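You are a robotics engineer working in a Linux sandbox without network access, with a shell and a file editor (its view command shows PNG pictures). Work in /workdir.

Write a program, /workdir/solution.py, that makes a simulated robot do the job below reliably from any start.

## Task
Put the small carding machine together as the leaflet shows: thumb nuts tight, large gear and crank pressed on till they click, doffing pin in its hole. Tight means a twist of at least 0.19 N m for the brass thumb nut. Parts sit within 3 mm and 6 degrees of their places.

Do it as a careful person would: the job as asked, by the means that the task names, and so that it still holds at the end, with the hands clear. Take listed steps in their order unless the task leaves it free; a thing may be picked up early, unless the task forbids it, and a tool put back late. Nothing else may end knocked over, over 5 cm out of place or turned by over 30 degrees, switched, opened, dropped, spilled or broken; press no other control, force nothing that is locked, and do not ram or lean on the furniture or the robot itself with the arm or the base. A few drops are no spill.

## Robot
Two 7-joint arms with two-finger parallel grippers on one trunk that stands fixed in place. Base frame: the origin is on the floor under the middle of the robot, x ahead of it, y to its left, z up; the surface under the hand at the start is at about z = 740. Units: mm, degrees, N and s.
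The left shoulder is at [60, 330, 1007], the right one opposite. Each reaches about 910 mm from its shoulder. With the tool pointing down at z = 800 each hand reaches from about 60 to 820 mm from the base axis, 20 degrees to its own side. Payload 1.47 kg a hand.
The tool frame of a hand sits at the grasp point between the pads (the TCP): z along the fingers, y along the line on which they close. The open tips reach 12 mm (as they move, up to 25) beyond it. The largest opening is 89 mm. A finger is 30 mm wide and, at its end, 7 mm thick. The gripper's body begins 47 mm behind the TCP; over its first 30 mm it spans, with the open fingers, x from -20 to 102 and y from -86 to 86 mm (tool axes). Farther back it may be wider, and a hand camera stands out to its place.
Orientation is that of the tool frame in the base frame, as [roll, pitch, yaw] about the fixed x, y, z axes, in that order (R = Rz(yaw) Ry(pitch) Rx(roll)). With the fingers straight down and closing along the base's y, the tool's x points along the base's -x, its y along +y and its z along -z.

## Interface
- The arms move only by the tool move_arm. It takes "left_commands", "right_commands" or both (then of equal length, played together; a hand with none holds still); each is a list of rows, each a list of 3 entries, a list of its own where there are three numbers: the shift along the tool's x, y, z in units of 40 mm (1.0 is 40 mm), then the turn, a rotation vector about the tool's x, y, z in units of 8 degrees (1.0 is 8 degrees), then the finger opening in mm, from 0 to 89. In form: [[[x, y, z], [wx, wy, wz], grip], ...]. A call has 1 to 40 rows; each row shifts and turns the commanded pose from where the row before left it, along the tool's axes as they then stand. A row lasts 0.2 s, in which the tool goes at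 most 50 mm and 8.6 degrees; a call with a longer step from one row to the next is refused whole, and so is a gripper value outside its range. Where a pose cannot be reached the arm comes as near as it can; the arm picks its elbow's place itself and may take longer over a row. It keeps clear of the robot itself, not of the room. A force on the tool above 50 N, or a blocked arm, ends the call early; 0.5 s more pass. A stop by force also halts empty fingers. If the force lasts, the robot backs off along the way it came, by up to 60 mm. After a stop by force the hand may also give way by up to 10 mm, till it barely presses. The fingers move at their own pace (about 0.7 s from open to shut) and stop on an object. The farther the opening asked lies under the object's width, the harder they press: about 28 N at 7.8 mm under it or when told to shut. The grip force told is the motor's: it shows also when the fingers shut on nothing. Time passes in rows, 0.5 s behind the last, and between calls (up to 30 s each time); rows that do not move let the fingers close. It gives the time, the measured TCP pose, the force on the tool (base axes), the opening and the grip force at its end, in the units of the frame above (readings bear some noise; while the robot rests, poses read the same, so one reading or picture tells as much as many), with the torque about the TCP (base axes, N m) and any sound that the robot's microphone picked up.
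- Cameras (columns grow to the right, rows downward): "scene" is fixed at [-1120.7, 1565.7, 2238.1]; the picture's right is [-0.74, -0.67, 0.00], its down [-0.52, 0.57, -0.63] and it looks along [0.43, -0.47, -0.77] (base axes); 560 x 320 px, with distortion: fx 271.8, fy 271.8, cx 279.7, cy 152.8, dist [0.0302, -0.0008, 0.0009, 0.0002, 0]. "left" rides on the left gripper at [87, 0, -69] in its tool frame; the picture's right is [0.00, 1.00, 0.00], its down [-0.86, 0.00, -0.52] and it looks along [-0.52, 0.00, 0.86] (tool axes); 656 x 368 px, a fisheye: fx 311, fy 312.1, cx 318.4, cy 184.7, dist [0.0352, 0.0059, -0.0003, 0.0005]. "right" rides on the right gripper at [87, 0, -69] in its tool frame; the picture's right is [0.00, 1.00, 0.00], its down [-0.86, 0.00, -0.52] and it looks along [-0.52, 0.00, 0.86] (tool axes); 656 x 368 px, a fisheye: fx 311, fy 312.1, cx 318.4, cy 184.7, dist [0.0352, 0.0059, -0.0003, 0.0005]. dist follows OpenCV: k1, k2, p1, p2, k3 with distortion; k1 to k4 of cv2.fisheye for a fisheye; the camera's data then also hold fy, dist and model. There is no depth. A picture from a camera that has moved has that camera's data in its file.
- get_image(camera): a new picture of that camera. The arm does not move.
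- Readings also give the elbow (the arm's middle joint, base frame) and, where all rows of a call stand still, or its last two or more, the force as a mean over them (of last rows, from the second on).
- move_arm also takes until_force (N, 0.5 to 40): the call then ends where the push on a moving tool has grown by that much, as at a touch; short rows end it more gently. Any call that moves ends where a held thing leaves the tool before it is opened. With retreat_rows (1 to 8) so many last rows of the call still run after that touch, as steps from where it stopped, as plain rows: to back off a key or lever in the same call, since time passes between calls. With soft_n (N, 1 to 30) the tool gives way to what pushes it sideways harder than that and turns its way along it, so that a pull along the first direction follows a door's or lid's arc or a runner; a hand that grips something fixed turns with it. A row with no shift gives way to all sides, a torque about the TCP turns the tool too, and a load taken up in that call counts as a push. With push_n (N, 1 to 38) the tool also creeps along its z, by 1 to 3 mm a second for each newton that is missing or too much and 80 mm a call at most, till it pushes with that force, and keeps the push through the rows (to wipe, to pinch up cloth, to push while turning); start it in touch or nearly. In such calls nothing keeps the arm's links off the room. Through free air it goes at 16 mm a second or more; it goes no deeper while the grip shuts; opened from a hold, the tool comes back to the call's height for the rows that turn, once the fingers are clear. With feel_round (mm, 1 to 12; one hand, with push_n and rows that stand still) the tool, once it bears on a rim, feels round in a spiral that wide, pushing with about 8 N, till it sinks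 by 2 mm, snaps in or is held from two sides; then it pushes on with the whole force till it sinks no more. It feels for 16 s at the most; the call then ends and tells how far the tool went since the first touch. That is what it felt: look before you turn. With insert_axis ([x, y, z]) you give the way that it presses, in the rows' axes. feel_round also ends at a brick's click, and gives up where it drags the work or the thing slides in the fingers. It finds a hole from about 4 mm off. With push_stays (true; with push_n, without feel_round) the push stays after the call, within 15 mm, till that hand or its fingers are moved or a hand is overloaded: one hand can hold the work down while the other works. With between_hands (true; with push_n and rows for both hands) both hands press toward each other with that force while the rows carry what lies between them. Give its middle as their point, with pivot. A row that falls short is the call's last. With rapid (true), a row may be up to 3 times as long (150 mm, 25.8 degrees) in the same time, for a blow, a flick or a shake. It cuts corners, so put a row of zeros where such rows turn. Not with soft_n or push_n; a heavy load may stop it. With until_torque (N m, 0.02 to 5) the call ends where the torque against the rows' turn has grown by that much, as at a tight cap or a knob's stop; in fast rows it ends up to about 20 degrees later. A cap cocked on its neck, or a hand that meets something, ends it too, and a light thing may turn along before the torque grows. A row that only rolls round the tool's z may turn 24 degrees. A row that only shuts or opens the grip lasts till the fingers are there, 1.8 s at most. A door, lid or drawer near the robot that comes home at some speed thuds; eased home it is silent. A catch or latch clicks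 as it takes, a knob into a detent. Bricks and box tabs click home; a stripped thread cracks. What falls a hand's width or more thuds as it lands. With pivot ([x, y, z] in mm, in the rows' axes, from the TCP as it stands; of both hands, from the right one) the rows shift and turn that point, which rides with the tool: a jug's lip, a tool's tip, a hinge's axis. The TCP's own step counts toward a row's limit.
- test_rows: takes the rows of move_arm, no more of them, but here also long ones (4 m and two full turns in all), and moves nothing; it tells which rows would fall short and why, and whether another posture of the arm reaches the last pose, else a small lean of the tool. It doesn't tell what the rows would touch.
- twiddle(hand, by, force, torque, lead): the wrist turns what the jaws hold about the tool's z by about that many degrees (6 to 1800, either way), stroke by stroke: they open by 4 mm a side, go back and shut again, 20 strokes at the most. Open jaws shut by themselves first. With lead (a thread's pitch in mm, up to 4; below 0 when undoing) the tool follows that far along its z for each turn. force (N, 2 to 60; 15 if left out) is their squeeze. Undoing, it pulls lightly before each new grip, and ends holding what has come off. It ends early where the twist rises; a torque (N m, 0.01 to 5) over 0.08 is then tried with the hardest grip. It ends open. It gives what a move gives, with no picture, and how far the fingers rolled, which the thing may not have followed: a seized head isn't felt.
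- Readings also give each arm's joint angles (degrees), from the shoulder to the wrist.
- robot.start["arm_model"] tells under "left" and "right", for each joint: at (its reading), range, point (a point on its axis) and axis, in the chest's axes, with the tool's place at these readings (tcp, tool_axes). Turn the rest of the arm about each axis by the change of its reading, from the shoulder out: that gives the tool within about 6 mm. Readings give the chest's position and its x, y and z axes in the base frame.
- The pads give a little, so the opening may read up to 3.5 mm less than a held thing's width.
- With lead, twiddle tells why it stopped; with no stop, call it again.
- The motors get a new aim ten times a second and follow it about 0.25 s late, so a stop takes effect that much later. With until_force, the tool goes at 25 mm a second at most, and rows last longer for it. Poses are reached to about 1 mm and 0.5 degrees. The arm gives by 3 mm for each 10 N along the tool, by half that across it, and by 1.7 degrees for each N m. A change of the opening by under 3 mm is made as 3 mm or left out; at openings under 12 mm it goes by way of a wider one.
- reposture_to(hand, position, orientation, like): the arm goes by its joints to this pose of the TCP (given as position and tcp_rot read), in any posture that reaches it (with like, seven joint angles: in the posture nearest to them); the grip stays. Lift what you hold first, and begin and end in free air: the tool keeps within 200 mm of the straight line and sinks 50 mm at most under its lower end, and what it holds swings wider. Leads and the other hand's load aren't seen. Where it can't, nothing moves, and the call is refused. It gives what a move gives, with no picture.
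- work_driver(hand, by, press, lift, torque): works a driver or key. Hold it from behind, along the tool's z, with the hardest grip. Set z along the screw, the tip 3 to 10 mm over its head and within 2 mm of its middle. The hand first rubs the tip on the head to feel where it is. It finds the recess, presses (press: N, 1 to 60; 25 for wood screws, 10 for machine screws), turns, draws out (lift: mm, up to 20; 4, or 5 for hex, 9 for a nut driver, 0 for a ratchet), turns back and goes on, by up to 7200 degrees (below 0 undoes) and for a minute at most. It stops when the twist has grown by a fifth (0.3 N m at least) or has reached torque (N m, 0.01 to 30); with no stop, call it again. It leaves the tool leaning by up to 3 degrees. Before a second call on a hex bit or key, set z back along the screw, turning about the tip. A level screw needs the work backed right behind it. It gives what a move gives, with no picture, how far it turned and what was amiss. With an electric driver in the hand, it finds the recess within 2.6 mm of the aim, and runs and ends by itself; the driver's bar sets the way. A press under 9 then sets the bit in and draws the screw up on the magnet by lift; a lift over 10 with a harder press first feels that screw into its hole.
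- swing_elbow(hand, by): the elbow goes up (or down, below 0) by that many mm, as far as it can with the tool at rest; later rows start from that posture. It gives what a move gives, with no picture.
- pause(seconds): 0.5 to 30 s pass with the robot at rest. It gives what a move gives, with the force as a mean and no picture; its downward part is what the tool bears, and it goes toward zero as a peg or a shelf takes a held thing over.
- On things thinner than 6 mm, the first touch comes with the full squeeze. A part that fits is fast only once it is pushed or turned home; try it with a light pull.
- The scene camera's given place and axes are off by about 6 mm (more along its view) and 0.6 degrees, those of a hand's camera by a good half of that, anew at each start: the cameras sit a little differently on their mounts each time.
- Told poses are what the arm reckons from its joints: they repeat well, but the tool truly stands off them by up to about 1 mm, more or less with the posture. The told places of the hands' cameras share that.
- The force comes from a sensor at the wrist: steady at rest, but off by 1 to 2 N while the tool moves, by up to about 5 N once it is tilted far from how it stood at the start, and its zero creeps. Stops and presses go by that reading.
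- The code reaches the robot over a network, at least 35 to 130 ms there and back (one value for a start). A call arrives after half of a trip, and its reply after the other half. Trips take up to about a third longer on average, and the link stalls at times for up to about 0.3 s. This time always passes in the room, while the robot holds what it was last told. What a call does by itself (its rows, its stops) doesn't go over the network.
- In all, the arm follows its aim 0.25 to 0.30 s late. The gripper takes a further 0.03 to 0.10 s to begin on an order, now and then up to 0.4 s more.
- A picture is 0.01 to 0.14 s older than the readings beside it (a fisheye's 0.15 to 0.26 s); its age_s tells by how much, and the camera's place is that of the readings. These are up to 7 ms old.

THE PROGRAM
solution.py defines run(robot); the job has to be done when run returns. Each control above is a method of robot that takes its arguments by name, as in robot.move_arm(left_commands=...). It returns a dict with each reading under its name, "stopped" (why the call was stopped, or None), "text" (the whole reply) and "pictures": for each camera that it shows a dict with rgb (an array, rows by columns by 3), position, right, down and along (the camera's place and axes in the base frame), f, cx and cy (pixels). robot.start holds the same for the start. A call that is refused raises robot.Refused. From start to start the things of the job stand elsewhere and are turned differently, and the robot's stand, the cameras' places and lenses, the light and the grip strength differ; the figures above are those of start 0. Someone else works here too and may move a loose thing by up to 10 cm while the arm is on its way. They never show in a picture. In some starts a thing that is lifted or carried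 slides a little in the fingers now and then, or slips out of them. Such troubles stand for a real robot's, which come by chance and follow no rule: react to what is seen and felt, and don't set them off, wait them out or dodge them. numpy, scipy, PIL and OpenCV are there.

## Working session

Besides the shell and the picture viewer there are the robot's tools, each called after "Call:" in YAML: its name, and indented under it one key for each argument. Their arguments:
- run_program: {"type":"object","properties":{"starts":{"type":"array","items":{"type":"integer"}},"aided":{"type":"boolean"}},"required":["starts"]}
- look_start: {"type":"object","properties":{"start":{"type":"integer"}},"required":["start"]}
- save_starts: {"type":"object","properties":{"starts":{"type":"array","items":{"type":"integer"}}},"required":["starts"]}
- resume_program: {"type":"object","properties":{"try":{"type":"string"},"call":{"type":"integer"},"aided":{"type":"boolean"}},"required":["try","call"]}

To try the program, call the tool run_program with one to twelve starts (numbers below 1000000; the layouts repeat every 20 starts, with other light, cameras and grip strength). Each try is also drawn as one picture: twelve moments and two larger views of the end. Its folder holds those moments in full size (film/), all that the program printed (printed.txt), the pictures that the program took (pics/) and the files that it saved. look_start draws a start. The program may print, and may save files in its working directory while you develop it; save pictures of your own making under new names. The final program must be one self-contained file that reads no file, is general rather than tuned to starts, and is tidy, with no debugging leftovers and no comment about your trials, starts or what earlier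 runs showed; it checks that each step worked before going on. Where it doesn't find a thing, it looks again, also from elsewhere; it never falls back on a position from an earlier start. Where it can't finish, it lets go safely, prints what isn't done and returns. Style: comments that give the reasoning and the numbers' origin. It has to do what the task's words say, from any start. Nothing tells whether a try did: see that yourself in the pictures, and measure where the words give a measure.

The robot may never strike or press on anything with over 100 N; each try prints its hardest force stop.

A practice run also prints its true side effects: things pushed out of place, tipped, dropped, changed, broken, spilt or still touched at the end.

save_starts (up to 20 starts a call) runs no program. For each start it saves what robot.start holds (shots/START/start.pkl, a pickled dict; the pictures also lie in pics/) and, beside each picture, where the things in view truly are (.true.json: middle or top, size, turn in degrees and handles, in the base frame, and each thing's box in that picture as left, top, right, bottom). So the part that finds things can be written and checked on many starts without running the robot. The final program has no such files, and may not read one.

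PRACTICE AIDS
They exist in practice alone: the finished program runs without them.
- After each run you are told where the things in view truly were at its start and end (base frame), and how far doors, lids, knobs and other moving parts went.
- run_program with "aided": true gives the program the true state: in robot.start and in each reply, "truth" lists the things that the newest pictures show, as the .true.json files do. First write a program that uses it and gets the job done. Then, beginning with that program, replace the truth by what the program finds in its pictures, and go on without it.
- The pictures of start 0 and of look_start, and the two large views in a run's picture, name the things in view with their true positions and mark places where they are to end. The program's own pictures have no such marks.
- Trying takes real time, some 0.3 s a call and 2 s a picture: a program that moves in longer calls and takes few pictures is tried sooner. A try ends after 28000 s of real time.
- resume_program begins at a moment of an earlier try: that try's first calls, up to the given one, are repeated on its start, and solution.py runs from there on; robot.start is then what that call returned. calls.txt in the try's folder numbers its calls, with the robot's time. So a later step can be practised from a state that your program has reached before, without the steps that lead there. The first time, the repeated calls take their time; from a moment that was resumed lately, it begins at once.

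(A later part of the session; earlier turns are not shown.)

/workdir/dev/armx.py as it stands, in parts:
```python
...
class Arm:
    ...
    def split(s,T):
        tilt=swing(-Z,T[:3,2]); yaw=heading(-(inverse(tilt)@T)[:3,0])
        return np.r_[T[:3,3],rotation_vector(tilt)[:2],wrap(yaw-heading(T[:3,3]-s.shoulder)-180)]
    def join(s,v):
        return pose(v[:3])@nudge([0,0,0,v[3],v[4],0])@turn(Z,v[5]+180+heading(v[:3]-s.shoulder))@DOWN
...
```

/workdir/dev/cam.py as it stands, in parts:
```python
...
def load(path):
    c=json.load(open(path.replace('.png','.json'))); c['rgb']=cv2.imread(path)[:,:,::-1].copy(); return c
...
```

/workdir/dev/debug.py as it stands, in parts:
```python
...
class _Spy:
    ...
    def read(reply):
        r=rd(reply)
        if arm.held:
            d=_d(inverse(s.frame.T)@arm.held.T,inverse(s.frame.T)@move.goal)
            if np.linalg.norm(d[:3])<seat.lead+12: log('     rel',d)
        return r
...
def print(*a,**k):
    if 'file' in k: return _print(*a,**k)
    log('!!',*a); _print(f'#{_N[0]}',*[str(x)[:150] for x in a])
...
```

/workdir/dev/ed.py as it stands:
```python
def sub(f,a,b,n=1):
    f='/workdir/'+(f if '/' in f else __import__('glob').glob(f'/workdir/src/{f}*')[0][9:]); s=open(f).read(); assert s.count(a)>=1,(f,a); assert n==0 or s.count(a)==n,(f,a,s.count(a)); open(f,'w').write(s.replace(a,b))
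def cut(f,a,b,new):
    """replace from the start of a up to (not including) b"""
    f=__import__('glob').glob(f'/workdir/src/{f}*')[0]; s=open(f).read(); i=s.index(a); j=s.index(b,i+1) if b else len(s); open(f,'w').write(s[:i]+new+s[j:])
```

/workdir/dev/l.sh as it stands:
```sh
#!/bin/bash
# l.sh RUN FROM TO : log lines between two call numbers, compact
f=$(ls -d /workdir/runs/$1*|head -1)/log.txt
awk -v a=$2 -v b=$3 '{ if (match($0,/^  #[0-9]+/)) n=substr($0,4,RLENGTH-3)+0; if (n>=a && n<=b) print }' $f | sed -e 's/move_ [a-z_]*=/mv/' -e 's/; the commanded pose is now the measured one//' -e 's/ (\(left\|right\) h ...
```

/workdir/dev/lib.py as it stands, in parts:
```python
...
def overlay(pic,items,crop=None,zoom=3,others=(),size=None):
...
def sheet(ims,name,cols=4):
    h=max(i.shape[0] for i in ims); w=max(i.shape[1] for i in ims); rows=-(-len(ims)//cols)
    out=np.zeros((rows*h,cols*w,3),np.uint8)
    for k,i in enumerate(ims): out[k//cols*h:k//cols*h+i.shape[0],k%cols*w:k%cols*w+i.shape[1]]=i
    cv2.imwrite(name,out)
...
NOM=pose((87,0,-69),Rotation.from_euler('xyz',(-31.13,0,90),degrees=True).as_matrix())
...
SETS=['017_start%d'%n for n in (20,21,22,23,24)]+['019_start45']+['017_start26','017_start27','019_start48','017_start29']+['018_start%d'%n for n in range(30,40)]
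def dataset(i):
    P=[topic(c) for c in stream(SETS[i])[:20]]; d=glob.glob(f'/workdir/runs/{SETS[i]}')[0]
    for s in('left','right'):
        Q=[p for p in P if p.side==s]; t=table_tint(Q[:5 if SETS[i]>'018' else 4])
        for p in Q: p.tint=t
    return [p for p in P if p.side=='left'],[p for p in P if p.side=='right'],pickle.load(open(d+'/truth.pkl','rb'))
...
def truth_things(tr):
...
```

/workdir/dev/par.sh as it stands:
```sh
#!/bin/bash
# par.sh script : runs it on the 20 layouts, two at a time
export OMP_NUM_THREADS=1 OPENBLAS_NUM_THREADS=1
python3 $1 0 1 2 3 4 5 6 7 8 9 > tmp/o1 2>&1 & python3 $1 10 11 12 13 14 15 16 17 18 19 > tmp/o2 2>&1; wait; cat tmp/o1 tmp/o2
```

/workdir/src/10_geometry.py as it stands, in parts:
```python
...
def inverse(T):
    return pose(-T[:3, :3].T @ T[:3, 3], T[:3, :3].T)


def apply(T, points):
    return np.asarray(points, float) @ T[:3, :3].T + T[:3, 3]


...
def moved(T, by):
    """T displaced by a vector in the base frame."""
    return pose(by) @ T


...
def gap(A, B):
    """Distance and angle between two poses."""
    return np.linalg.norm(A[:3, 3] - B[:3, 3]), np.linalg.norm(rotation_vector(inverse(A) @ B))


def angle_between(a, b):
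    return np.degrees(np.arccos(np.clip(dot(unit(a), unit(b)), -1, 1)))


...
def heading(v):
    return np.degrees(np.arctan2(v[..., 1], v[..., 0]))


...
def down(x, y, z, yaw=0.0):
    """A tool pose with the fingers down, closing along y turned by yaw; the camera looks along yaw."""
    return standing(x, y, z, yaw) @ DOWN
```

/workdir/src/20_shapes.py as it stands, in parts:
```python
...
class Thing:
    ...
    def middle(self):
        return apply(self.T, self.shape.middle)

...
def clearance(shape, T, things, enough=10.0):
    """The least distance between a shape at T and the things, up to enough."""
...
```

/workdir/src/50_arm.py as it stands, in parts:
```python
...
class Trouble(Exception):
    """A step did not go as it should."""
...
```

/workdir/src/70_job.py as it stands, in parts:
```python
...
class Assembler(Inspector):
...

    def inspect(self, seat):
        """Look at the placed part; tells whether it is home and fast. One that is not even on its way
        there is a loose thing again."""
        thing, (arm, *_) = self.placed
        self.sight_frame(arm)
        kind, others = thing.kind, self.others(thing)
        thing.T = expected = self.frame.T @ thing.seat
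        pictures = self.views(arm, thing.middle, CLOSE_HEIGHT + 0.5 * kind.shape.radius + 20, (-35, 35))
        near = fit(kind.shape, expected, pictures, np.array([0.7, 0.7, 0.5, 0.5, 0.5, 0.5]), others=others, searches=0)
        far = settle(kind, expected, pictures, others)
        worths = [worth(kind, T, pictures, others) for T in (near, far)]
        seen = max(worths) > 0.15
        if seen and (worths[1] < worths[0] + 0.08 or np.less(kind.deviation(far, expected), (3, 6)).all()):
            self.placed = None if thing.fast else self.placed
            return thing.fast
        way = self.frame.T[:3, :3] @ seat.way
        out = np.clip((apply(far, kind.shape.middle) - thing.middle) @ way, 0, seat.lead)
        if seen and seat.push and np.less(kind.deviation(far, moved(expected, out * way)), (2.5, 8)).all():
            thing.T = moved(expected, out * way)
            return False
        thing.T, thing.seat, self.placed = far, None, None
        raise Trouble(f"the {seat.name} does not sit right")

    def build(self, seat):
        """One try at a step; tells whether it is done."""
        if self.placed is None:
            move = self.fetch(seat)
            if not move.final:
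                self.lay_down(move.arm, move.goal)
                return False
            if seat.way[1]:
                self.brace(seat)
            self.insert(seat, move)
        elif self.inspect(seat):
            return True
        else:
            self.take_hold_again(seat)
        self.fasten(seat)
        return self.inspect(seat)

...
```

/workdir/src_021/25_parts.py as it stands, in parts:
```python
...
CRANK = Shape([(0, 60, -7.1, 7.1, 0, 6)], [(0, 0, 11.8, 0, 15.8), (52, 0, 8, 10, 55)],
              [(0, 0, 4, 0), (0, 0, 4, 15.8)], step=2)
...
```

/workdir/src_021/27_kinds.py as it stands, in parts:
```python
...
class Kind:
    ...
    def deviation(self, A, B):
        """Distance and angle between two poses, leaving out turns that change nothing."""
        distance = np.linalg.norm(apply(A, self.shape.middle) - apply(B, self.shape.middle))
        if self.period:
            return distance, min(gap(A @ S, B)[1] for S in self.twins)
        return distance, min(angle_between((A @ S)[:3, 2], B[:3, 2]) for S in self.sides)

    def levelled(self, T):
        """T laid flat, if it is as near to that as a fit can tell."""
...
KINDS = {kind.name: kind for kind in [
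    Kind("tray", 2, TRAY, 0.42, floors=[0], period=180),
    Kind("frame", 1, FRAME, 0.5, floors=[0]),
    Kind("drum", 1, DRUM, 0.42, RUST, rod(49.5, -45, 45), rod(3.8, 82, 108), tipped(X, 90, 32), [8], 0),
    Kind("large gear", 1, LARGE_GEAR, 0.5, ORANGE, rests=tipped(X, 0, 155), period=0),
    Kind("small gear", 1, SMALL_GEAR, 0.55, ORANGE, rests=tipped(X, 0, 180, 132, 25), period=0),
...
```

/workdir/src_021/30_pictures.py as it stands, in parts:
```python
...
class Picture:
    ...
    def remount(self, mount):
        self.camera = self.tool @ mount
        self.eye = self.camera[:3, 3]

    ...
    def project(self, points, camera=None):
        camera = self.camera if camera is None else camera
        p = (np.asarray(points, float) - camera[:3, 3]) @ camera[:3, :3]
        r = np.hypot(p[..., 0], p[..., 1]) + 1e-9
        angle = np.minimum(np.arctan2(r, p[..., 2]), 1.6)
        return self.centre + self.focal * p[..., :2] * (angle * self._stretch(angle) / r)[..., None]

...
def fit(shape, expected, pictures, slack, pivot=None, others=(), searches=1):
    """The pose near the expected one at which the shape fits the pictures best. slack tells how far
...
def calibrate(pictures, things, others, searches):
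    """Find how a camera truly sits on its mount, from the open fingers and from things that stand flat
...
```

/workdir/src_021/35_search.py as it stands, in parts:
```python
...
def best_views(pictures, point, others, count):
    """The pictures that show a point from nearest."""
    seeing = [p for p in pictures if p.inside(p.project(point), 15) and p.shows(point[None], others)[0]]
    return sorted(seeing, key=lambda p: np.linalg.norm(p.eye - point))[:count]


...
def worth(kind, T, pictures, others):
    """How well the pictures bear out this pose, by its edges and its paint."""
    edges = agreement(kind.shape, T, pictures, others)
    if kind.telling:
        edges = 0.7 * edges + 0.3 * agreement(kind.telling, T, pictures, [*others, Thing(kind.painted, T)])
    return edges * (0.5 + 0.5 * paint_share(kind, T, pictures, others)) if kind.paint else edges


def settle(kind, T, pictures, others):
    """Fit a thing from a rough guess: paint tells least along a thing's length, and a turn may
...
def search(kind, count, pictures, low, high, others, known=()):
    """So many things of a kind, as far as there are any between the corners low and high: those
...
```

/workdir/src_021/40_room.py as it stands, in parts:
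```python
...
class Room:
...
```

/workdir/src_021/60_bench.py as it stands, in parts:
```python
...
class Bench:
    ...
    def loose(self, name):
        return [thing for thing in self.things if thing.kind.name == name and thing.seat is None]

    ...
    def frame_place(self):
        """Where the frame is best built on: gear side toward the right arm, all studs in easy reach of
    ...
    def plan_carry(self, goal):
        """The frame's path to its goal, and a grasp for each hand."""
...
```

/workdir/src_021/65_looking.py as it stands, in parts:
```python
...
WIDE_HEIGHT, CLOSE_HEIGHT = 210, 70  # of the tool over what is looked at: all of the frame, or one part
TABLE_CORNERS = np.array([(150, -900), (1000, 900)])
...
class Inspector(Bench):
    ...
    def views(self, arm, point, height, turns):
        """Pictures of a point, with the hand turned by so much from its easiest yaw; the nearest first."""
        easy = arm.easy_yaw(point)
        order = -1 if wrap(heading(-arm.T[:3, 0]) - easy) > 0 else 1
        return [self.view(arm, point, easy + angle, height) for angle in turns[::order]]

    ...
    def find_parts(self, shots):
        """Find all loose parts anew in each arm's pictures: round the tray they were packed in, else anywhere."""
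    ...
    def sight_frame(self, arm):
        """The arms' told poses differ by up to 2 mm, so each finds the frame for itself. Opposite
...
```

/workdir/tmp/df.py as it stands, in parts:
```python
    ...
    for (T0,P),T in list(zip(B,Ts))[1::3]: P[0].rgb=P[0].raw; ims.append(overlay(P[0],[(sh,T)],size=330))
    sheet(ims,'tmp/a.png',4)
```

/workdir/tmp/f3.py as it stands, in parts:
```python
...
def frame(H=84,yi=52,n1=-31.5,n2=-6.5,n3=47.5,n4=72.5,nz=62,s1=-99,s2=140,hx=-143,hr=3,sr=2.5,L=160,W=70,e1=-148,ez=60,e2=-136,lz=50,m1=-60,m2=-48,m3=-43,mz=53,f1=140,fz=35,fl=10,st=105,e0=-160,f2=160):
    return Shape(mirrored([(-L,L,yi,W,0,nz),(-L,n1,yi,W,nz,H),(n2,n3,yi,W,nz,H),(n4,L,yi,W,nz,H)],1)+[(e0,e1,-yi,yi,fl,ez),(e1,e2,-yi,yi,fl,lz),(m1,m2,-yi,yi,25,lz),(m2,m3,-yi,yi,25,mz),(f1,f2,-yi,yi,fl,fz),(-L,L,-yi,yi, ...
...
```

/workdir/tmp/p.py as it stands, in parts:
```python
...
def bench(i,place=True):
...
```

View /workdir/runs/023_start80/film.png

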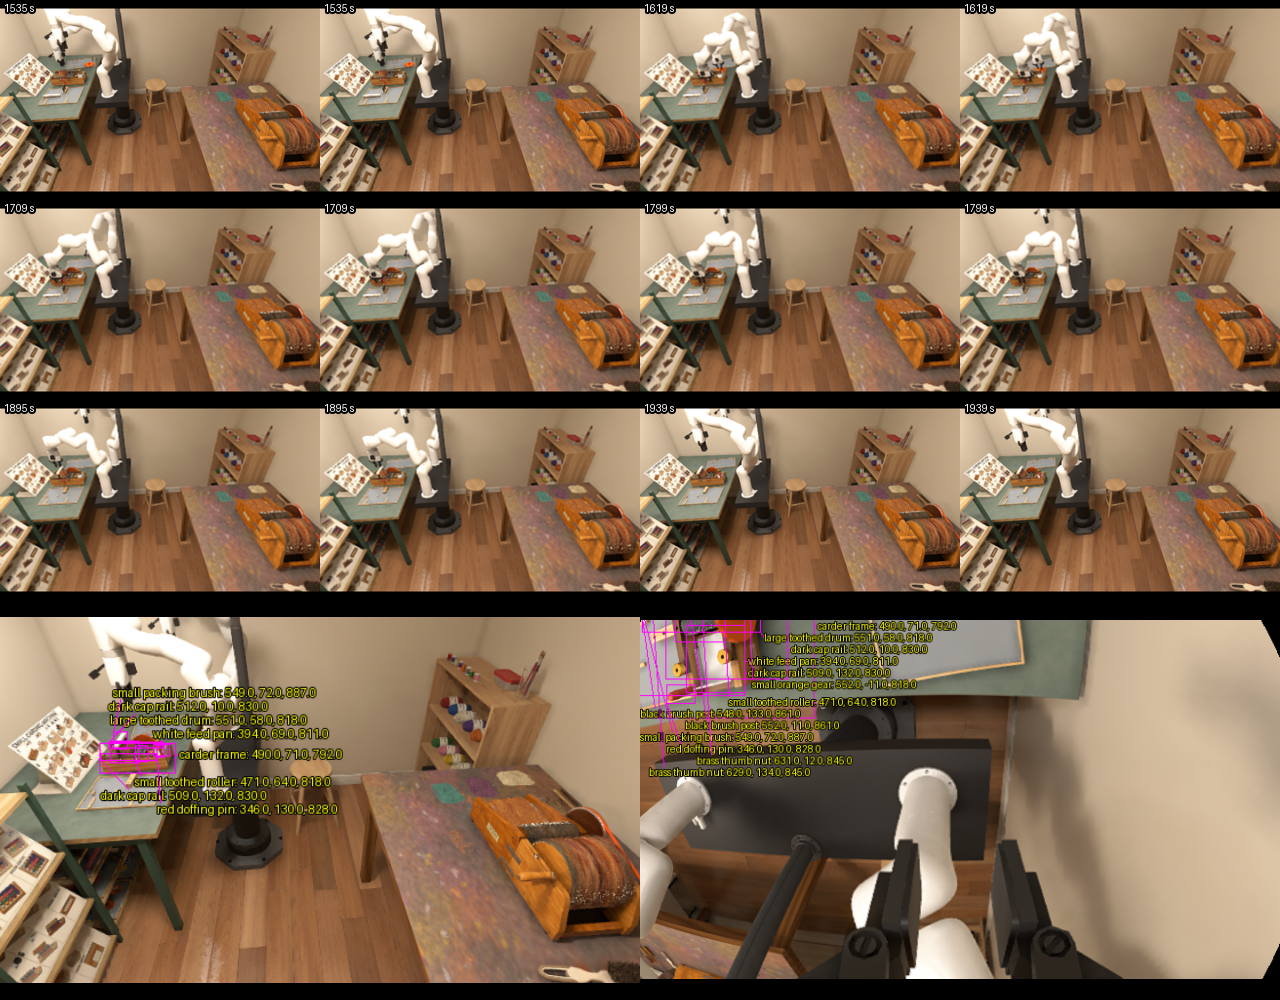

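```bash
cd /workdir; W=200 dev/l.sh 023_start80 517 700 | sed 's/ q \[[^]]*\]//' | grep -v swing | awk '/until_f|push_n|rel|hold|confirm|==|!!|fetched|refit|^frame|heard|STOP/' | cut -c1-190
```

```text
  #517 t1549 r mv7 until_f=5 [378.9,-314.7,783.5] [-180,9.9,0.2] F [-0.2,-0.4,1.2] w 37.1 0
  #519 t1553 r mv9 until_f=15 [379,-315.1,818.9] [-180,9.8,0.2] F [-0.6,-0.6,-0.3] w 25.7 28.4
fetched large gear right final True tilt 9.8 goal <[469,-11.9,818] hx-0.3 z[-0.005,-1,-0]>
  #521 t1563 l mv15 until_f=3 [469.9,148.4,829.2] [179.9,-0.1,-90] F [0.7,0.1,0.4] w 49.9 0.1 STOP 12: touch
  #522 t1566 r mv19 [444.7,-156.2,849] [-118,-6.6,11.6] F [1.3,2,1.8] w 0 21 STOP 11: the held thing left the tool
!! Trying again,as the right arm did not get through: stopped in row 11: the held thing left the tool.
  #526 t1575 r mv11 until_f=10 [450.8,-196.2,870] [-118,-6.4,11.5] F [1.3,2.3,0.9] w 12.1 0.1
refit large gear True <[426.6,-123.8,739.9] hx0 z[-0.014,-0.025,1]> by [-16.5,11.9,-0.1,1.5,-0.8,0] w 0.58 [0.53,0.65,0.55]
frame right True <[489.2,62.5,740] hx-0.3 z[-0,-0,1]> by [0.8,-0.5,0,0,-0,-0.1] w 0.62
refit large gear True <[427.5,-122.8,741.4] hx0 z[-0,0,1]> by [0.9,1,1.5,-1.5,0.8,0] w 0.61 [0.64,0.53]
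refit large gear True <[427.3,-122.6,740.7] hx0 z[-0,-0,1]> by [-0.1,0.1,-0.7,0,0,0] w 0.53 [0.6,0.55,0.39]
  #545 t1608 r mv7 until_f=5 [427.6,-125.9,777] [-179.9,10.4,-75] F [0,0,1] w 36.7 0
  #547 t1611 r mv9 until_f=15 [427.4,-125.9,812.5] [-179.9,10.4,-75] F [-0.4,-0.1,-0.2] w 25.7 28.1
fetched large gear right final True tilt 10.4 goal <[469.7,-12.4,818] hx-92.5 z[-0.006,-1,-0]>
  #550 t1622 l mv15 until_f=3 [470.3,148.4,828.3] [-179.9,-0.1,-90.2] F [0.7,0,0.1] w 49.9 0.2 STOP 12: touch
hold large gear [2.05,0.11,-0.02] [0.03,0.37,-0] agree [0.45,0.75] frame 0.54
     rel [0.6,-23.3,0.1,-0.1,-0.3,-0.3]
  #554 t1632 r mv7 until_f=3.5 [471.1,-60.8,818.1] [-92.4,-14.7,10.5] F [1.7,2.9,-0.1] w 25.7 28.3
     rel [0.3,-11.8,-0.1,0.4,0.1,0.2]
  #555 t1634 r mv8 until_f=4 [470.7,-54.3,819] [-92.6,-14.6,10.3] F [3.4,3.3,-0.4] w 25.7 28.3 STOP 6: touch
     rel [-0,-5.3,0.6,0.2,0.2,-0]
  #556 t1647 r mv3 push_n=20 feel_ro=3 [472.2,-50,818.2] [-92.4,-14.2,10.4] F [1.1,1,0.7] w 25.4 27.8 the right tool went since the first touch: [1.3,0.5,-0.1] STOP 3: it san
     rel [1.4,-1,-0.1,0.3,0.6,0.1]
  #561 t1655 r mv14 until_f=4 [461.7,-67.2,815.3] [-92.4,-14.2,10.4] F [1.6,2,1.3] w 0 22 STOP 9: touch
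  #562 t1657 r mv8 push_n=38 [464.5,-57.4,815.2] [-92.5,-14.7,8.5] F [2.3,-30,11.2] w 0 22.3 heard: snap
frame right True <[489.3,70.7,740] hx0.9 z[-0,-0,1]> by [0.1,8.3,0,0,-0,1.2] w 0.65
confirm large gear [-0,0.6,-0,0,0,-0.3] w 0.48
confirm large gear [-1,0.7,-0.4,0,0,-0.4] w 0.49
== STEP 16 crank call 574 real 283 cpu 6
refit crank True <[355.2,-418.4,745.3] hx-80.1 z[0,0,1]> by [0.3,0.7,-0.2,0.3,0.2,-0.1] w 0.53 [0.56,0.47]
refit crank True <[355.2,-418.5,745.5] hx-80 z[0,0,1]> by [-0,-0.2,0.3,0,0,0.1] w 0.5 [0.53,0.47,0.41]
  #584 t1698 r mv7 until_f=5 [357.1,-415.7,775.3] [-180,10,70.2] F [-0.8,-0.4,0.6] w 35.9 0
  #586 t1702 r mv9 until_f=15 [357.3,-415.9,810.4] [-180,10,70.3] F [-0.6,-0.1,0.5] w 22.2 28.3
fetched crank right final True tilt 10 goal <[550.7,-21.4,818] hx78.6 z[0.015,-1,-0]>
  #588 t1712 l mv15 until_f=3 [547.6,157.6,828.4] [179.8,0.4,-89.2] F [0.6,0.2,0.1] w 49.9 0.1 STOP 12: touch
hold crank [-0.2,-0.02,-0.12] [0,0.11,0] agree [0.59,0.65] frame 0.52
     rel [0.3,-21.4,0.6,0.2,-0.2,-0.2]
  #592 t1720 r mv6 until_f=3.5 [553.2,-65.3,820.3] [-106.9,-58.4,20.5] F [1.9,3.2,0.1] w 22.2 27.8 STOP 6: touch
     rel [0,-14.4,-0.7,-0,0.1,0]
  #593 t1723 r mv3 push_n=20 feel_ro=3 [554.9,-50.9,821.5] [-107.5,-58.1,21.3] F [1.4,1.3,1.4] w 22.2 27.5 the right tool went since the first touch: [0.6,14.2,0.8] heard:
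     rel [1.8,-0,0.3,-0.4,0.3,0.3]
frame right True <[490.4,70.5,740] hx0.7 z[-0,-0,1]> by [1.1,-0.2,0,0,-0,-0.1] w 0.6
confirm crank [0.7,0.4,-0.1,-0.6,0.7,-0] w 0.29
confirm crank [0.9,0.6,0.3,-0.7,4.9,0.7] w 0.53
== STEP 17 post call 606 real 383 cpu 9
frame left True <[489,71.9,740] hx1.2 z[-0,-0,1]> by [-1.4,1.4,-0,-0,-0,0.5] w 0.62
refit post True <[480.7,245.1,759.8] hx0 z[-0,-0,1]> by [-0.6,0.4,0.5,-0,0.2,0] w 0.57 [0.56,0.57]
refit post True <[480.8,245,759.9] hx0 z[-0,-0,1]> by [0,-0,0.1,-0,-0,0] w 0.54 [0.55,0.57,0.33]
  #619 t1802 l mv7 until_f=5 [481.7,245,831.1] [180,-0.2,-90.3] F [0.7,-0.5,-0.1] w 26.1 0
  #621 t1806 l mv9 until_f=15 [481.9,244.9,866.8] [180,-0.2,-90.3] F [0.7,-0.5,-0.3] w 14 27.7
fetched post left final True tilt 0.2 goal <[550.2,12.1,825.8] hx1.2 z[-0,-0,1]>
hold post [-0.08,0.18,0.14] [-0.1,-0.04,-0] agree [0.65,0.69] frame 0.43
     rel [-0.4,0.6,16.9,0,0.2,0.1]
  #625 t1814 l mv11 until_f=4.5 [550.5,11.4,906.5] [-180,0.1,-88.7] F [1.5,-0.5,0.4] w 14 28 STOP 7: touch
     rel [-0,-0.5,9.3,0.1,0.1,0.1]
  #626 t1831 l mv3 push_n=8 feel_ro=3 [552.6,10.4,895.4] [179.9,0.1,-88.1] F [-3.3,2.9,7.8] w 13.7 28.2 the left tool went since the first touch: [1.5,-1.2,-1.2]
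     rel [1.9,-1.5,-1.8,0.1,0.2,0.7]
confirm post [0.6,0.2,-0.3,0.4,-0.1,0] w 0.44
confirm post [1,0.6,-2.5,1.1,0,0] w 0.53
== STEP 18 post call 633 real 531 cpu 37
refit post True <[481,281,759.7] hx0 z[-0,-0,1]> by [0.1,0.4,0.6,0.1,0,0] w 0.57 [0.57,0.53]
refit post True <[480.7,280.9,759.2] hx0 z[-0,0,1]> by [-0.3,-0,-0.5,-0,0,0] w 0.54 [0.56,0.49,0.54]
  #641 t1851 l mv7 until_f=5 [480.8,280.8,830.7] [179.9,0.1,-89.7] F [0.8,-0.2,0.1] w 25.7 0.1
  #643 t1855 l mv9 until_f=15 [480.6,280.6,866.4] [-180,0,-89.7] F [0.9,-0.3,-0.3] w 14 28.2
fetched post left final True tilt 0 goal <[547.7,134.1,825.8] hx1.2 z[-0,-0,1]>
hold post [-0.16,0.01,0.04] [-0.07,-0.25,-0] agree [0.72,0.73] frame 0.56
     rel [-0.1,0.6,16.7,-0.1,-0,-0.2]
  #647 t1862 l mv11 until_f=4.4 [547.6,133.5,896.7] [-179.8,-0.1,-88.6] F [0.8,-0.5,1.1] w 14 28.2
     rel [0,-0.2,-0.7,0.1,-0.1,0.2]
confirm post [0.4,-0.9,-0.2,-0.5,-0.1,-0] w 0.55
confirm post [0.2,-1.2,-0.9,-0.9,0.3,0] w 0.56
== STEP 19 brush call 653 real 564 cpu 39
refit brush True <[577.5,330.6,744.1] hx90.3 z[-0,-0,1]> by [-0.2,0.5,-2.2,1.1,0,-0.1] w 0.72 [0.72,0.69]
refit brush True <[577.4,330.5,744.2] hx90.3 z[-0,-0,1]> by [-0.1,-0,0.1,0,-0,0] w 0.68 [0.72,0.68,0.58]
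  #661 t1879 l mv7 until_f=5 [577.7,330.6,783.8] [-179.9,-0.1,0.4] F [0.7,-0.6,0.2] w 33.5 0
  #663 t1883 l mv9 until_f=15 [577.2,330.2,818.9] [179.8,0,0.3] F [0.7,-0.4,-0.4] w 21.8 28.5
fetched brush left final True tilt 0.2 goal <[549,73.1,872.8] hx1.2 z[-0,-0,1]>
hold brush [0.05,-0.07,-1.79] [-0.01,-0.73,-0.11] agree [0.66,0.86] frame 0.62
     rel [0.5,0,16.2,-0.3,0.1,-0.3]
  #667 t1892 l mv10 until_f=4.5 [548.9,73.6,910.6] [180,-0.4,-88.6] F [0.3,0,3.6] w 21.8 27.3
     rel [-0,0.7,0,0.3,0,0.3]
confirm brush [0.2,-0.3,0.6,0.4,0.4,0.4] w 0.64
confirm brush [0.1,-0.4,0.8,0.7,0.7,0.3] w 0.64
== STEP 20 pin call 673 real 601 cpu 41
refit pin True <[480.1,209.3,742.8] hx0.1 z[0.043,-0.035,0.998]> by [-1.6,0.7,-1.1,0.1,1.1,0] w 0.46 [0.44,0.46]
refit pin True <[480,209.1,742.2] hx0.1 z[0.041,-0.034,0.999]> by [-0.2,-0.1,-0.6,-0,-0.1,-0] w 0.47 [0.44,0.46,0.46]
  #681 t1911 l mv7 until_f=5 [484.2,204.8,857.4] [-176.9,-0.7,59.8] F [0.5,0,0] w 28.1 0
  #683 t1915 l mv9 until_f=15 [484.7,204.9,893.2] [-176.9,-0.7,59.8] F [0.8,-0.1,-0.4] w 17.9 27.9
fetched pin left final True tilt 3.18 goal <[344.8,129.9,768] hx1.2 z[-0,-0,1]>
hold pin [-0.18,0.07,0.04] [-0.21,-0.07,0] agree [0.62,0.67] frame 0.48
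     rel [0.2,-0.6,62.1,-0.3,-0.1,0.1]
  #687 t1926 l mv27 until_f=3.5 [344.6,129.7,896.6] [-179.5,-0.2,61.3] F [1.3,-0.5,-0.2] w 17.9 28.1
     rel [-0.4,0.6,13.2,0.3,0.2,0.1]
  #688 t1929 l mv9 until_f=4.5 [344.5,130.2,881.9] [-179.7,-0.3,61.3] F [3.3,-0.3,0.3] w 17.9 27.8
     rel [-0,1.1,-1.5,0.2,-0,0.1]
confirm pin [0.4,0.8,-0.4,0.4,0.2,0] w 0.32
confirm pin [0,2.6,-1.4,1.2,0.5,-0] w 0.43
== STEP 21 end call 694 real 656 cpu 43
!! done 21
```

```bash
cd /workdir && python3 - <<'EOF'
exec(open('dev/ed.py').read())
cut('70','    def inspect','    def build','''    def inspect(self, seat):
        """Look at the placed part; tells whether it is home and fast. It was felt to be in its seat, so a
        fit elsewhere has to be clearly better. A part that is not even on its way in is a loose thing again."""
        thing, (arm, *_) = self.placed
        self.sight_frame(arm)
        kind, others, way = thing.kind, self.others(thing), self.frame.T[:3, :3] @ seat.way
        thing.T = self.frame.T @ thing.seat
        pictures = self.views(arm, thing.middle, CLOSE_HEIGHT + 0.5 * kind.shape.radius + 20, (-35, 35))
        if seat.name == "crank":  # it swings with the drum
            thing.T = fit(CRANK, thing.T, pictures, np.array([0, 0, 0, 0, 0, 12]), thing.T, others)
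            thing.seat = inverse(self.frame.T) @ thing.T
        near = fit(kind.shape, thing.T, pictures, np.array([0.7, 0.7, 0.5, 0.5, 0.5, 0.5]), others=others, searches=0)
        far = settle(kind, thing.T, pictures, others)
        worths = [worth(kind, T, pictures, others) for T in (near, far)]
        thing.T, out = (moved(thing.T, out * way), out) if (out := (apply(far, kind.shape.middle) - thing.middle) @ way) else (thing.T, 0)
        return

''')
cut('70','        thing.T, out = (moved','    def build','''        found = far if worths[1] > worths[0] + 0.08 else near
        out = (apply(found, kind.shape.middle) - thing.middle) @ way
        in_line = max(worths) > 0.15 and np.less(kind.deviation(found, moved(thing.T, out * way)), (4.5, 8)).all()
        if in_line and out < 2.5 and thing.fast:
            self.placed = None
            return True
        if in_line and seat.push:
            thing.T = moved(thing.T, max(out, 0) * way)
            return False
        thing.T, thing.seat, self.placed = found, None, None
        raise Trouble(f"the {seat.name} does not sit right")

''')
EOF
sed -n '80,140p' dev/lib.py; cat tmp/sv.py; cat tmp/p.py
```

```text
def dataset(i):
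    P=[topic(c) for c in stream(SETS[i])[:20]]; d=glob.glob(f'/workdir/runs/{SETS[i]}')[0]
    for s in('left','right'):
        Q=[p for p in P if p.side==s]; t=table_tint(Q[:5 if SETS[i]>'018' else 4])
        for p in Q: p.tint=t
    return [p for p in P if p.side=='left'],[p for p in P if p.side=='right'],pickle.load(open(d+'/truth.pkl','rb'))
KIND=dict(frame=('FRAME',0),block=('BLOCK',0),pan=('PAN',0),roller=('ROLLER',0),drum=('DRUM',0),rail=('RAIL',0),post=('POST',0),gear=('SMALL_GEAR',0),packing=('BRUSH',0),pin=('PIN',0),nut=('NUT',0))
def truth_things(tr):
    out=[]
    for t in tr:
        k=[k for k in KIND if k in t['name']][0]; sh=globals()[KIND[k][0]]; R=turn(Z,t['yaw'])
        if k in('roller','drum'): R=R@turn(X,90)
        th=Thing(sh,pose(t['centre'])@R@pose(-sh.middle)); th.name=dict(packing='brush',gear='small gear').get(k,k); th.tilt=t['tilt']; out.append(th)
    get=lambda n:[t for t in tr if n in t['name']][0]
    pan,drum=get('pan'),get('drum')
    out.append(Thing(TRAY,standing(*pan['centre'][:2],740,pan['yaw']+90)@shift(-110.4,70.6,0)))
    out.append(Thing(TRAY,standing(*drum['centre'][:2],740,drum['yaw']+90)@shift(-64,58.5,0)))
    out[0].T[2,3]=740; out[-1].name=out[-2].name='tray'
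    return out
def calibrated(i):
    L,R,tr=dataset(i); c=pickle.load(open('/workdir/tmp/cal.pkl','rb'))[i]; th=truth_things(tr)
    for t,(n,T) in zip(th,c['things']): t.T=T
    for p in L+R: p.remount(newmount(c[p.side]))
    return L,R,th
exec(open('dev/lib.py').read())
import time
for i in map(int,sys.argv[1:]):
    L,R,tr=dataset(i); th=calibrated(i)[2]; n=5 if SETS[i]>'018' else 4; t0=time.time(); c=pickle.load(open('tmp/cal.pkl','rb'))[i]
    ov=L[:n]+R[:n]; trays=sorted(search(KINDS['tray'],2,ov,*TABLE_CORNERS,[]),key=lambda t:-t.T[1,3])
    for P,t in zip((L,R),trays): m=calibrate(P[:n],[t],[],1); [p.remount(m) for p in P]
    F=search(KINDS['frame'],1,ov,*TABLE_CORNERS,trays)[0]; out=[np.round(gap(F.T,th[0].T),1),round(F.worth,2)]
    for P,t in zip((L,R),trays):
        for s in (1,0): m=calibrate(P,[t,F],[F]+trays,s)
        D=inverse(c[P[0].side])@m; out+=[D[:3,3].round(1),rotation_vector(D).round(1)]
    print(i,*out,round(time.time()-t0),flush=True)
exec(open('dev/lib.py').read())
import time,types
def bench(i,place=True):
    L,R,th=calibrated(i); n=5 if SETS[i]>'018' else 4
    st=pickle.load(open(f'shots/{i}/start.pkl','rb')); rb=types.SimpleNamespace(start=st)
    b=Bench(rb)
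    for a in b.arms: a.T=down(300,380*a.outward,1250,180)
    b.things=[Thing(KINDS[k].shape,T,KINDS[k]) for k,T in pickle.load(open(f'tmp/found{i}.pkl','rb'))]; b.frame=b.things[0]
    b.room=Room(L[:n]+R[:n],b.things[:3])
    if place: b.frame.T=b.frame_place()
    return b
if __name__=='__main__' and len(sys.argv)>1:
  for i in map(int,sys.argv[1:]):
    b=bench(i,False); out=[]; t0=time.time()
    G=b.frame_place(); out.append(f'{b.frame.T[:2,3].round()} {heading(b.frame.T[:3,0]):.0f}>{G[:2,3].round()} {heading(G[:3,0]):.0f}')
    b.frame.T=G
    for seat in SEATS:
        plans=[(b.plan_direct(t,seat),t) for t in b.loose(seat.name)]
        (m,c),t=min(plans,key=lambda p:p[0][1])
        for k in range(3):
            t1=time.time(); m,c=b.plan_next(t,seat)
            if m and m.final: out.append(f'{seat.name[:2]}{m.arm.side[0]}{c:.0f}' if c>4.5 or k or (m.arm.side=='right')!=(seat.name[:2] in 'drrosmlacr') else '.'); break
            out.append(f'{seat.name[:2].upper()}[t{angle_between(t.T[2,:3],t.kind.rests[0][2,:3]):.0f}'+(f' {m.arm.side[0]}{c:.0f} {tilt_of(t.T@m.grasp.T):.0f}>{tilt_of(m.goal@m.grasp.T):.0f} {m.goal[0,3]:.0f},{m.goal[1,3]:.0f}' if m else ' NONE')+f' {time.time()-t1:.0f}s]')
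            if not m: break
            t.T=m.goal
        t.seat=seat.T; b.move_frame(b.frame.T)
    print(i,' '.join(out).replace('. ','.'),round(time.time()-t0),flush=True)
```

```bash
cd /workdir && cat > tmp/sv.py <<'EOF'
exec(open('dev/lib.py').read())
import time,types
def empty_bench(i):
    st=pickle.load(open(f'shots/{i}/start.pkl','rb')); b=Assembler(types.SimpleNamespace(start=st))
    for a in b.arms: a.T=down(300,380*a.outward,1250,180)
    return b
if __name__=='__main__':
 for i in map(int,sys.argv[1:]):
    L,R,tr=dataset(i); th=truth_things(tr); n=5 if SETS[i]>'018' else 4; t0=time.time(); b=empty_bench(i)
    for p in L+R: p.remount(NOM)
    ov=L[:n]+R[:n]; trays=sorted(search(KINDS['tray'],2,ov,*TABLE_CORNERS,[]),key=lambda t:-t.T[1,3])
    for P,t in zip((L,R),trays): m=calibrate(P[:n],[t],[],1); [p.remount(m) for p in P]
    F=search(KINDS['frame'],1,ov,*TABLE_CORNERS,trays)[0]; b.frame,b.trays,b.things=F,trays,[F]+trays; b.room=Room(ov,b.things); M=[]
    for P,t in zip((L,R),trays):
        for s in (1,0): m=calibrate(P,[t,F],[F]+trays,s)
        M.append(m)
    b.find_parts(dict(zip(b.arms,(L,R)))); out=[]
    for name,k in list(KINDS.items())[1:]:
        C=[t for t in b.things if t.kind is k]; ts=[t for t in th if t.name==name]
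        def mark(c):
            if len(ts)<k.count: return ''
            d=min((k.deviation(c.T,t.T) for t in ts),key=lambda d:d[0])
            return '' if d[0]<4.5 and (d[1]<8 or any(t.tilt>8 for t in ts)) else f'!{d[0]:.0f}/{d[1]:.0f}'
        out.append(f'{name[:2]}'+','.join(f'{100*c.worth:.0f}'+mark(c) for c in C)+'MISSING'*(len(C)<k.count))
    pickle.dump(dict(things=[(t.kind.name,t.T,t.worth) for t in b.things],room=b.room.__dict__,mounts=M),open(f'tmp/full{i}.pkl','wb'))
    print(i,' '.join(out),*[(inverse(NOM)@m)[:3,3].round(0) for m in M],round(time.time()-t0),flush=True)
EOF
time dev/par.sh tmp/sv.py
```

```text
0 fr69 dr49 la66 sm60 ro42 cr59 pa60 br64 ra60,58 ra56 pi46 po53,51 nu67,63,58,53 bl65,56,55,53 [ 1. -1.  1.] [ 1.  2. -8.] 30
1 fr66 dr43 la66 sm58 ro38 cr52 pa63 br68 ra63,61 ra58 pi51 po59,55 nu70,69,62,59 bl69,60,57,57 [ 1. -1. -2.] [ 0. -0. -2.] 19
2 fr64 dr48 la67 sm64 ro42 cr63 pa61 br64 ra62,58 ra59 pi45 po58,56 nu67,67,62,57 bl67,60,57,57 [-2. -1. -5.] [-2. -0. -8.] 28
3 fr60 dr46 la63 sm64 ro42 cr63 pa56 br58 ra60,55 ra49 pi43 po50,44 nu65,59,55,52 bl53,52,51,48 [-1. -5. -3.] [ 1.  2. -5.] 49
4 fr70 dr44 la59 sm57 ro39 cr58 pa64 br65 ra60,60 ra54 pi48 po55,52 nu68,67,60,58 bl58,56,54,53 [-5.  4.  1.] [-0.  1.  6.] 18
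5 fr52 dr44 la72 sm67 ro43 cr57 pa66 br66 ra65,63 ra56 pi47 po55,53 nu67,65,63,57 bl58,56,55,53 [-5. -2. -5.] [1. 4. 4.] 21
6 fr62 dr48 la53 sm58 ro43 cr55 pa64 br63 ra63,61 ra55 pi50 po57,54 nu71,68,66,60 bl65,60,58,57 [ -0.  -1. -10.] [-2.  1.  6.] 17
7 fr67 dr48 la59 sm62 ro43 cr60 pa58 br64 ra62,59 ra53 pi43 po51,50 nu68,67,61,52 bl63,60,58,54 [ 2. -1. -4.] [-1. -1.  2.] 26
8 fr68 dr48 la71 sm69 ro47 cr62 pa64 br63 ra62,62 ra54 pi50 po58,55 nu69,65,64,54 bl64,62,56,55 [-0. -1.  2.] [  3.  -1. -10.] 24
9 fr72 dr41 la58 sm61 ro42 cr54 pa65 br62 ra63,62 ra59 pi48 po60,59 nu72,63,63,63 bl66,61,60,59 [-0. -0.  3.] [ 4.  4. -2.] 22
10 fr67 dr41 la69 sm63 ro43 cr52 pa59 br62 ra63,57 ra54 pi46 po47,44 nu61,59,53,52 bl57,55,51,42 [-2. -4. -6.] [-2.  1. -3.] 51
11 fr50 dr43 la69 sm66 ro41 cr59 pa67 br63 ra61,60!7/23 ra56 pi45 po51,51 nu63,59,57,55 bl63,58,57,54 [ 4. -3.  3.] [-4.  1. -7.] 25
12 fr71 dr43 la67 sm63 ro41 cr63 pa67 br64 ra64,61 ra55 pi47 po58,53 nu66,65,61,56 bl64,58,57,55 [ 2.  1. -9.] [ 1. -1.  1.] 25
13 fr72 dr44 la68 sm67 ro41 cr63 pa66 br58 ra57,56 ra58 pi48 po53,53 nu64,57,56,64 bl59,57,55,51 [ 3.  0. -5.] [ 3. -1. -2.] 30
14 fr67 dr43 la70 sm62 ro44 cr63 pa61 br63 ra57,57 raMISSING pi42 po48,47 nu65,61,60,53 bl61,56,53,53 [1. 4. 6.] [ 0. -1. -3.] 30
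15 fr69 dr45 la64 sm63 ro43 cr60 pa65 br67 ra64,62 ra59 pi49 po58,55 nu71,66,65,64 bl65,59,59,58 [-1. -2. -5.] [-2.  3. -4.] 16
16 fr52 dr44 la68 sm64 ro42 cr64 pa67 br67 ra63,62 ra54 pi50 po55,53 nu65,57,56,63 bl63,60,58,56 [-3. -0.  1.] [ 1. -6. -1.] 24
17 fr76 dr44 la68 sm63 ro40 cr61 pa67 br68 ra67,64 ra60 pi49 po60,57 nu71,69,60,57 bl66,59,58,57 [ 2. -4. -4.] [ 0.  1. -1.] 18
18 fr73 dr44 la62 sm59 ro46 cr54 pa69 br69 ra63,62 ra55 pi46 po52,51 nu68,56,56,56 bl61,57,55,54 [-2.  5. -3.] [-2. -1.  1.] 24
19 fr75 dr43 la68 sm63 ro43 cr59 pa70 br66 ra67,64 ra60 pi49 po58,56 nu63,63,61,60 bl66,64,58,56 [-3.  2.  1.] [-2. -1.  1.] 17
real	4m22.550s
user	8m31.658s
sys	0m1.079s
```

```bash
cd /workdir && python3 - <<'EOF'
s=open('tmp/p.py').read()
a=s.index('def bench'); b=s.index("if __name__")
s=s[:a]+'''def bench(i,place=True):
    st=pickle.load(open(f'shots/{i}/start.pkl','rb')); b=Assembler(types.SimpleNamespace(start=st)); c=pickle.load(open(f'tmp/full{i}.pkl','rb'))
    for a in b.arms: a.T=down(300,380*a.outward,1250,180)
    b.things=[Thing(KINDS[k].shape,KINDS[k].levelled(T),KINDS[k],w) for k,T,w in c['things']]; b.frame=b.things[0]; b.trays=b.things[1:3]
    b.room=Room.__new__(Room); b.room.__dict__.update(c['room'])
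    if place: b.frame.T=b.frame_place()
    return b
'''+s[b:]
s=s.replace("    b.frame.T=G\n","    if not np.less(gap(G,b.frame.T),(15,6)).all():\n        try: b.plan_carry(G)\n        except Trouble: out.append('NOCARRY')\n    b.frame.T=G\n")
open('tmp/p.py','w').write(s)
EOF
time dev/par.sh tmp/p.py
```

```text
0 [530.-68.] -17>[490. 60.] 0 .....drr7 .............. 16
1 [516.101.] 49>[520.120.] 0 .....drr6 ......NU[t20 l9 6>15 410,595 24s] nul0 ..CR[t0 r9 0>0 386,-85 3s] crr3 .... 43
2 [553.  4.] -34>[520. 80.] 0 .....drr7 .............. 18
3 [434.  3.] -162>[445. 60.] 5 .....drr7 .........crr5 .... 16
4 [ 534.-183.] 7>[520.-60.] -5 ..blr4 ..drr8 ......nur6 ...por3 ... 17
5 [528. 85.] -89>[515.110.] -5 ...BL[t0 l6 0>0 395,590 2s] bll0 .drr6 ......NU[t43 l20 22>45 335,590 12s] nul0 ..CR[t89 r32 3>0 419,-97 19s] CR[t90 r19 60>30 479,-90 4s] crr3 .... 53
6 [495.-62.] -179>[470. 20.] 5 ...BL[t0 l8 0>0 440,450 2s] bll0 .drr8 ......NU[t27 l11 4>30 420,450 9s] nul0 ....... 37
7 [482. 31.] -27>[480. 50.] 0 ...BL[t0 l7 0>0 400,515 3s] bll1 .drr7 .............. 19
8 [463. 38.] -88>[460. 40.] 5 .....drr7 ......nur14 ....... 22
9 [ 603.-133.] -24>[580.-40.] -5 blr3 ....drr8 ....NU[t0 NONE 20s] .NU[t44 l25 12>45 500,-160 24s] nur3 ...por4 ... 57
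10 [507. -6.] -170>[495. 70.] 0 ...BL[t7 NONE 4s] .drr7 ......NU[t46 l13 2>45 575,545 8s] nul0 ..CR[t90 r23 30>60 579,-155 3s] crr3 .... 32
11 [484. 39.] -45>[485. 60.] 0 .....drr7 ..RA[t23 NONE 1s] ........... 26
12 [576.-98.] 18>[580.-40.] -5 blr2 ....drr8 ....NU[t49 NONE 74s] .NU[t48 l20 5>45 500,-160 13s] nur3 ...por4 ... 99
13 [543. 14.] 1>[510. 10.] 0 ...blr5 .drr8 .....NU[t25 l9 10>15 470,450 11s] nul0 NU[t90 NONE 18s] ....... 38
14 [495.-57.] -19>[485. 60.] 0 .....drr7 ......NU[t23 l11 7>30 415,490 8s] nul0 ....... 24
15 [477.-10.] -178>[485. 60.] 0 .....drr7 .....nur18 NU[t28 l11 5>30 415,545 21s] nul0 ....... 50
16 [ 589.-103.] -120>[560.-20.] 0 ...BL[t0 l8 0>0 520,395 4s] bll0 .drr8 ......NU[t90 NONE 13s] ....... 34
17 [514. 83.] 10>[514. 83.] 10 .....drr8 ......NU[t34 l17 11>45 340,235 6s] nul1 ....... 19
18 [ 504.-118.] 140>[480.-20.] 0 .....drr8 .............. 27
19 [462.131.] -161>[455.130.] 5 .....drr7 .............. 19
real	6m7.696s
user	10m54.650s
sys	0m5.714s
```

```bash
cd /workdir && cat > tmp/cs.py <<'EOF'
import sys; A=sys.argv[1:]; sys.argv=sys.argv[:1]
exec(open('tmp/p.py').read().split("if __name__")[0])
ims=[]
for a in A:
    i,name=a.split(':'); i=int(i); b=bench(i,False); L,R,_=dataset(i); c=pickle.load(open(f'tmp/full{i}.pkl','rb'))
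    for P,m in zip((L,R),c['mounts']): [p.remount(m) for p in P]
    T=b.loose(name)
    def odd(t): return angle_between(t.T[2,:3],t.kind.rests[0][2,:3])
    print(i,name,'room',b.room.low,[(t.middle.round().tolist(),round(odd(t))) for t in T], 'tray',b.trays[0].T[:2,3].round(),round(heading(b.trays[0].T[:3,0])))
    t=max(T,key=odd) if i!=9 else min(T,key=lambda t:clearance(t.shape,t.T,[o for o in b.others(t) if o.kind.name!='tray'],50))
    for p in best_views(L+R,t.middle,b.others(t),2):
        p.rgb=p.raw; u=p.project(t.middle); h=45 if name!='rail' else 120
        ims.append(overlay(p,[(t.shape,t.T)],crop=(u[0]-h,u[1]-h,2*h,2*h),size=320)); cv2.putText(ims[-1],a,(4,14),0,.5,(0,0,255),2)
sheet(ims,'tmp/a.png',4)
EOF
python3 tmp/cs.py 9:nut 10:block 11:rail 12:nut 13:nut 16:nut
```

```text
9 nut room [ 380. -720.] [([443.0, 317.0, 755.0], 0), ([501.0, 173.0, 755.0], 0), ([443.0, 217.0, 755.0], 0), ([399.0, 266.0, 751.0], 44)] tray [582. 215.] 0
10 block room [ 275. -575.] [([452.0, 370.0, 757.0], 0), ([351.0, 265.0, 754.0], 0), ([397.0, 370.0, 756.0], 0), ([406.0, 309.0, 757.0], 7)] tray [481. 365.] 0
11 rail room [ 275. -575.] [([511.0, 425.0, 759.0], 1), ([510.0, 498.0, 758.0], 23)] tray [481. 365.] 0
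12 nut room [ 380. -720.] [([398.0, 93.0, 752.0], 49), ([444.0, 267.0, 755.0], 0), ([432.0, 358.0, 753.0], 48), ([443.0, 217.0, 755.0], 0)] tray [582. 214.] 180
13 nut room [ 330. -670.] [([460.0, 406.0, 751.0], 25), ([394.0, 317.0, 755.0], 0), ([385.0, 242.0, 755.0], 0), ([337.0, 135.0, 753.0], 90)] tray [532. 265.] 0
16 nut room [ 380. -725.] [([460.0, 343.0, 755.0], 0), ([457.0, 179.0, 754.0], 0), ([456.0, 229.0, 754.0], 0), ([399.0, 272.0, 752.0], 90)] tray [595. 230.] 1
```

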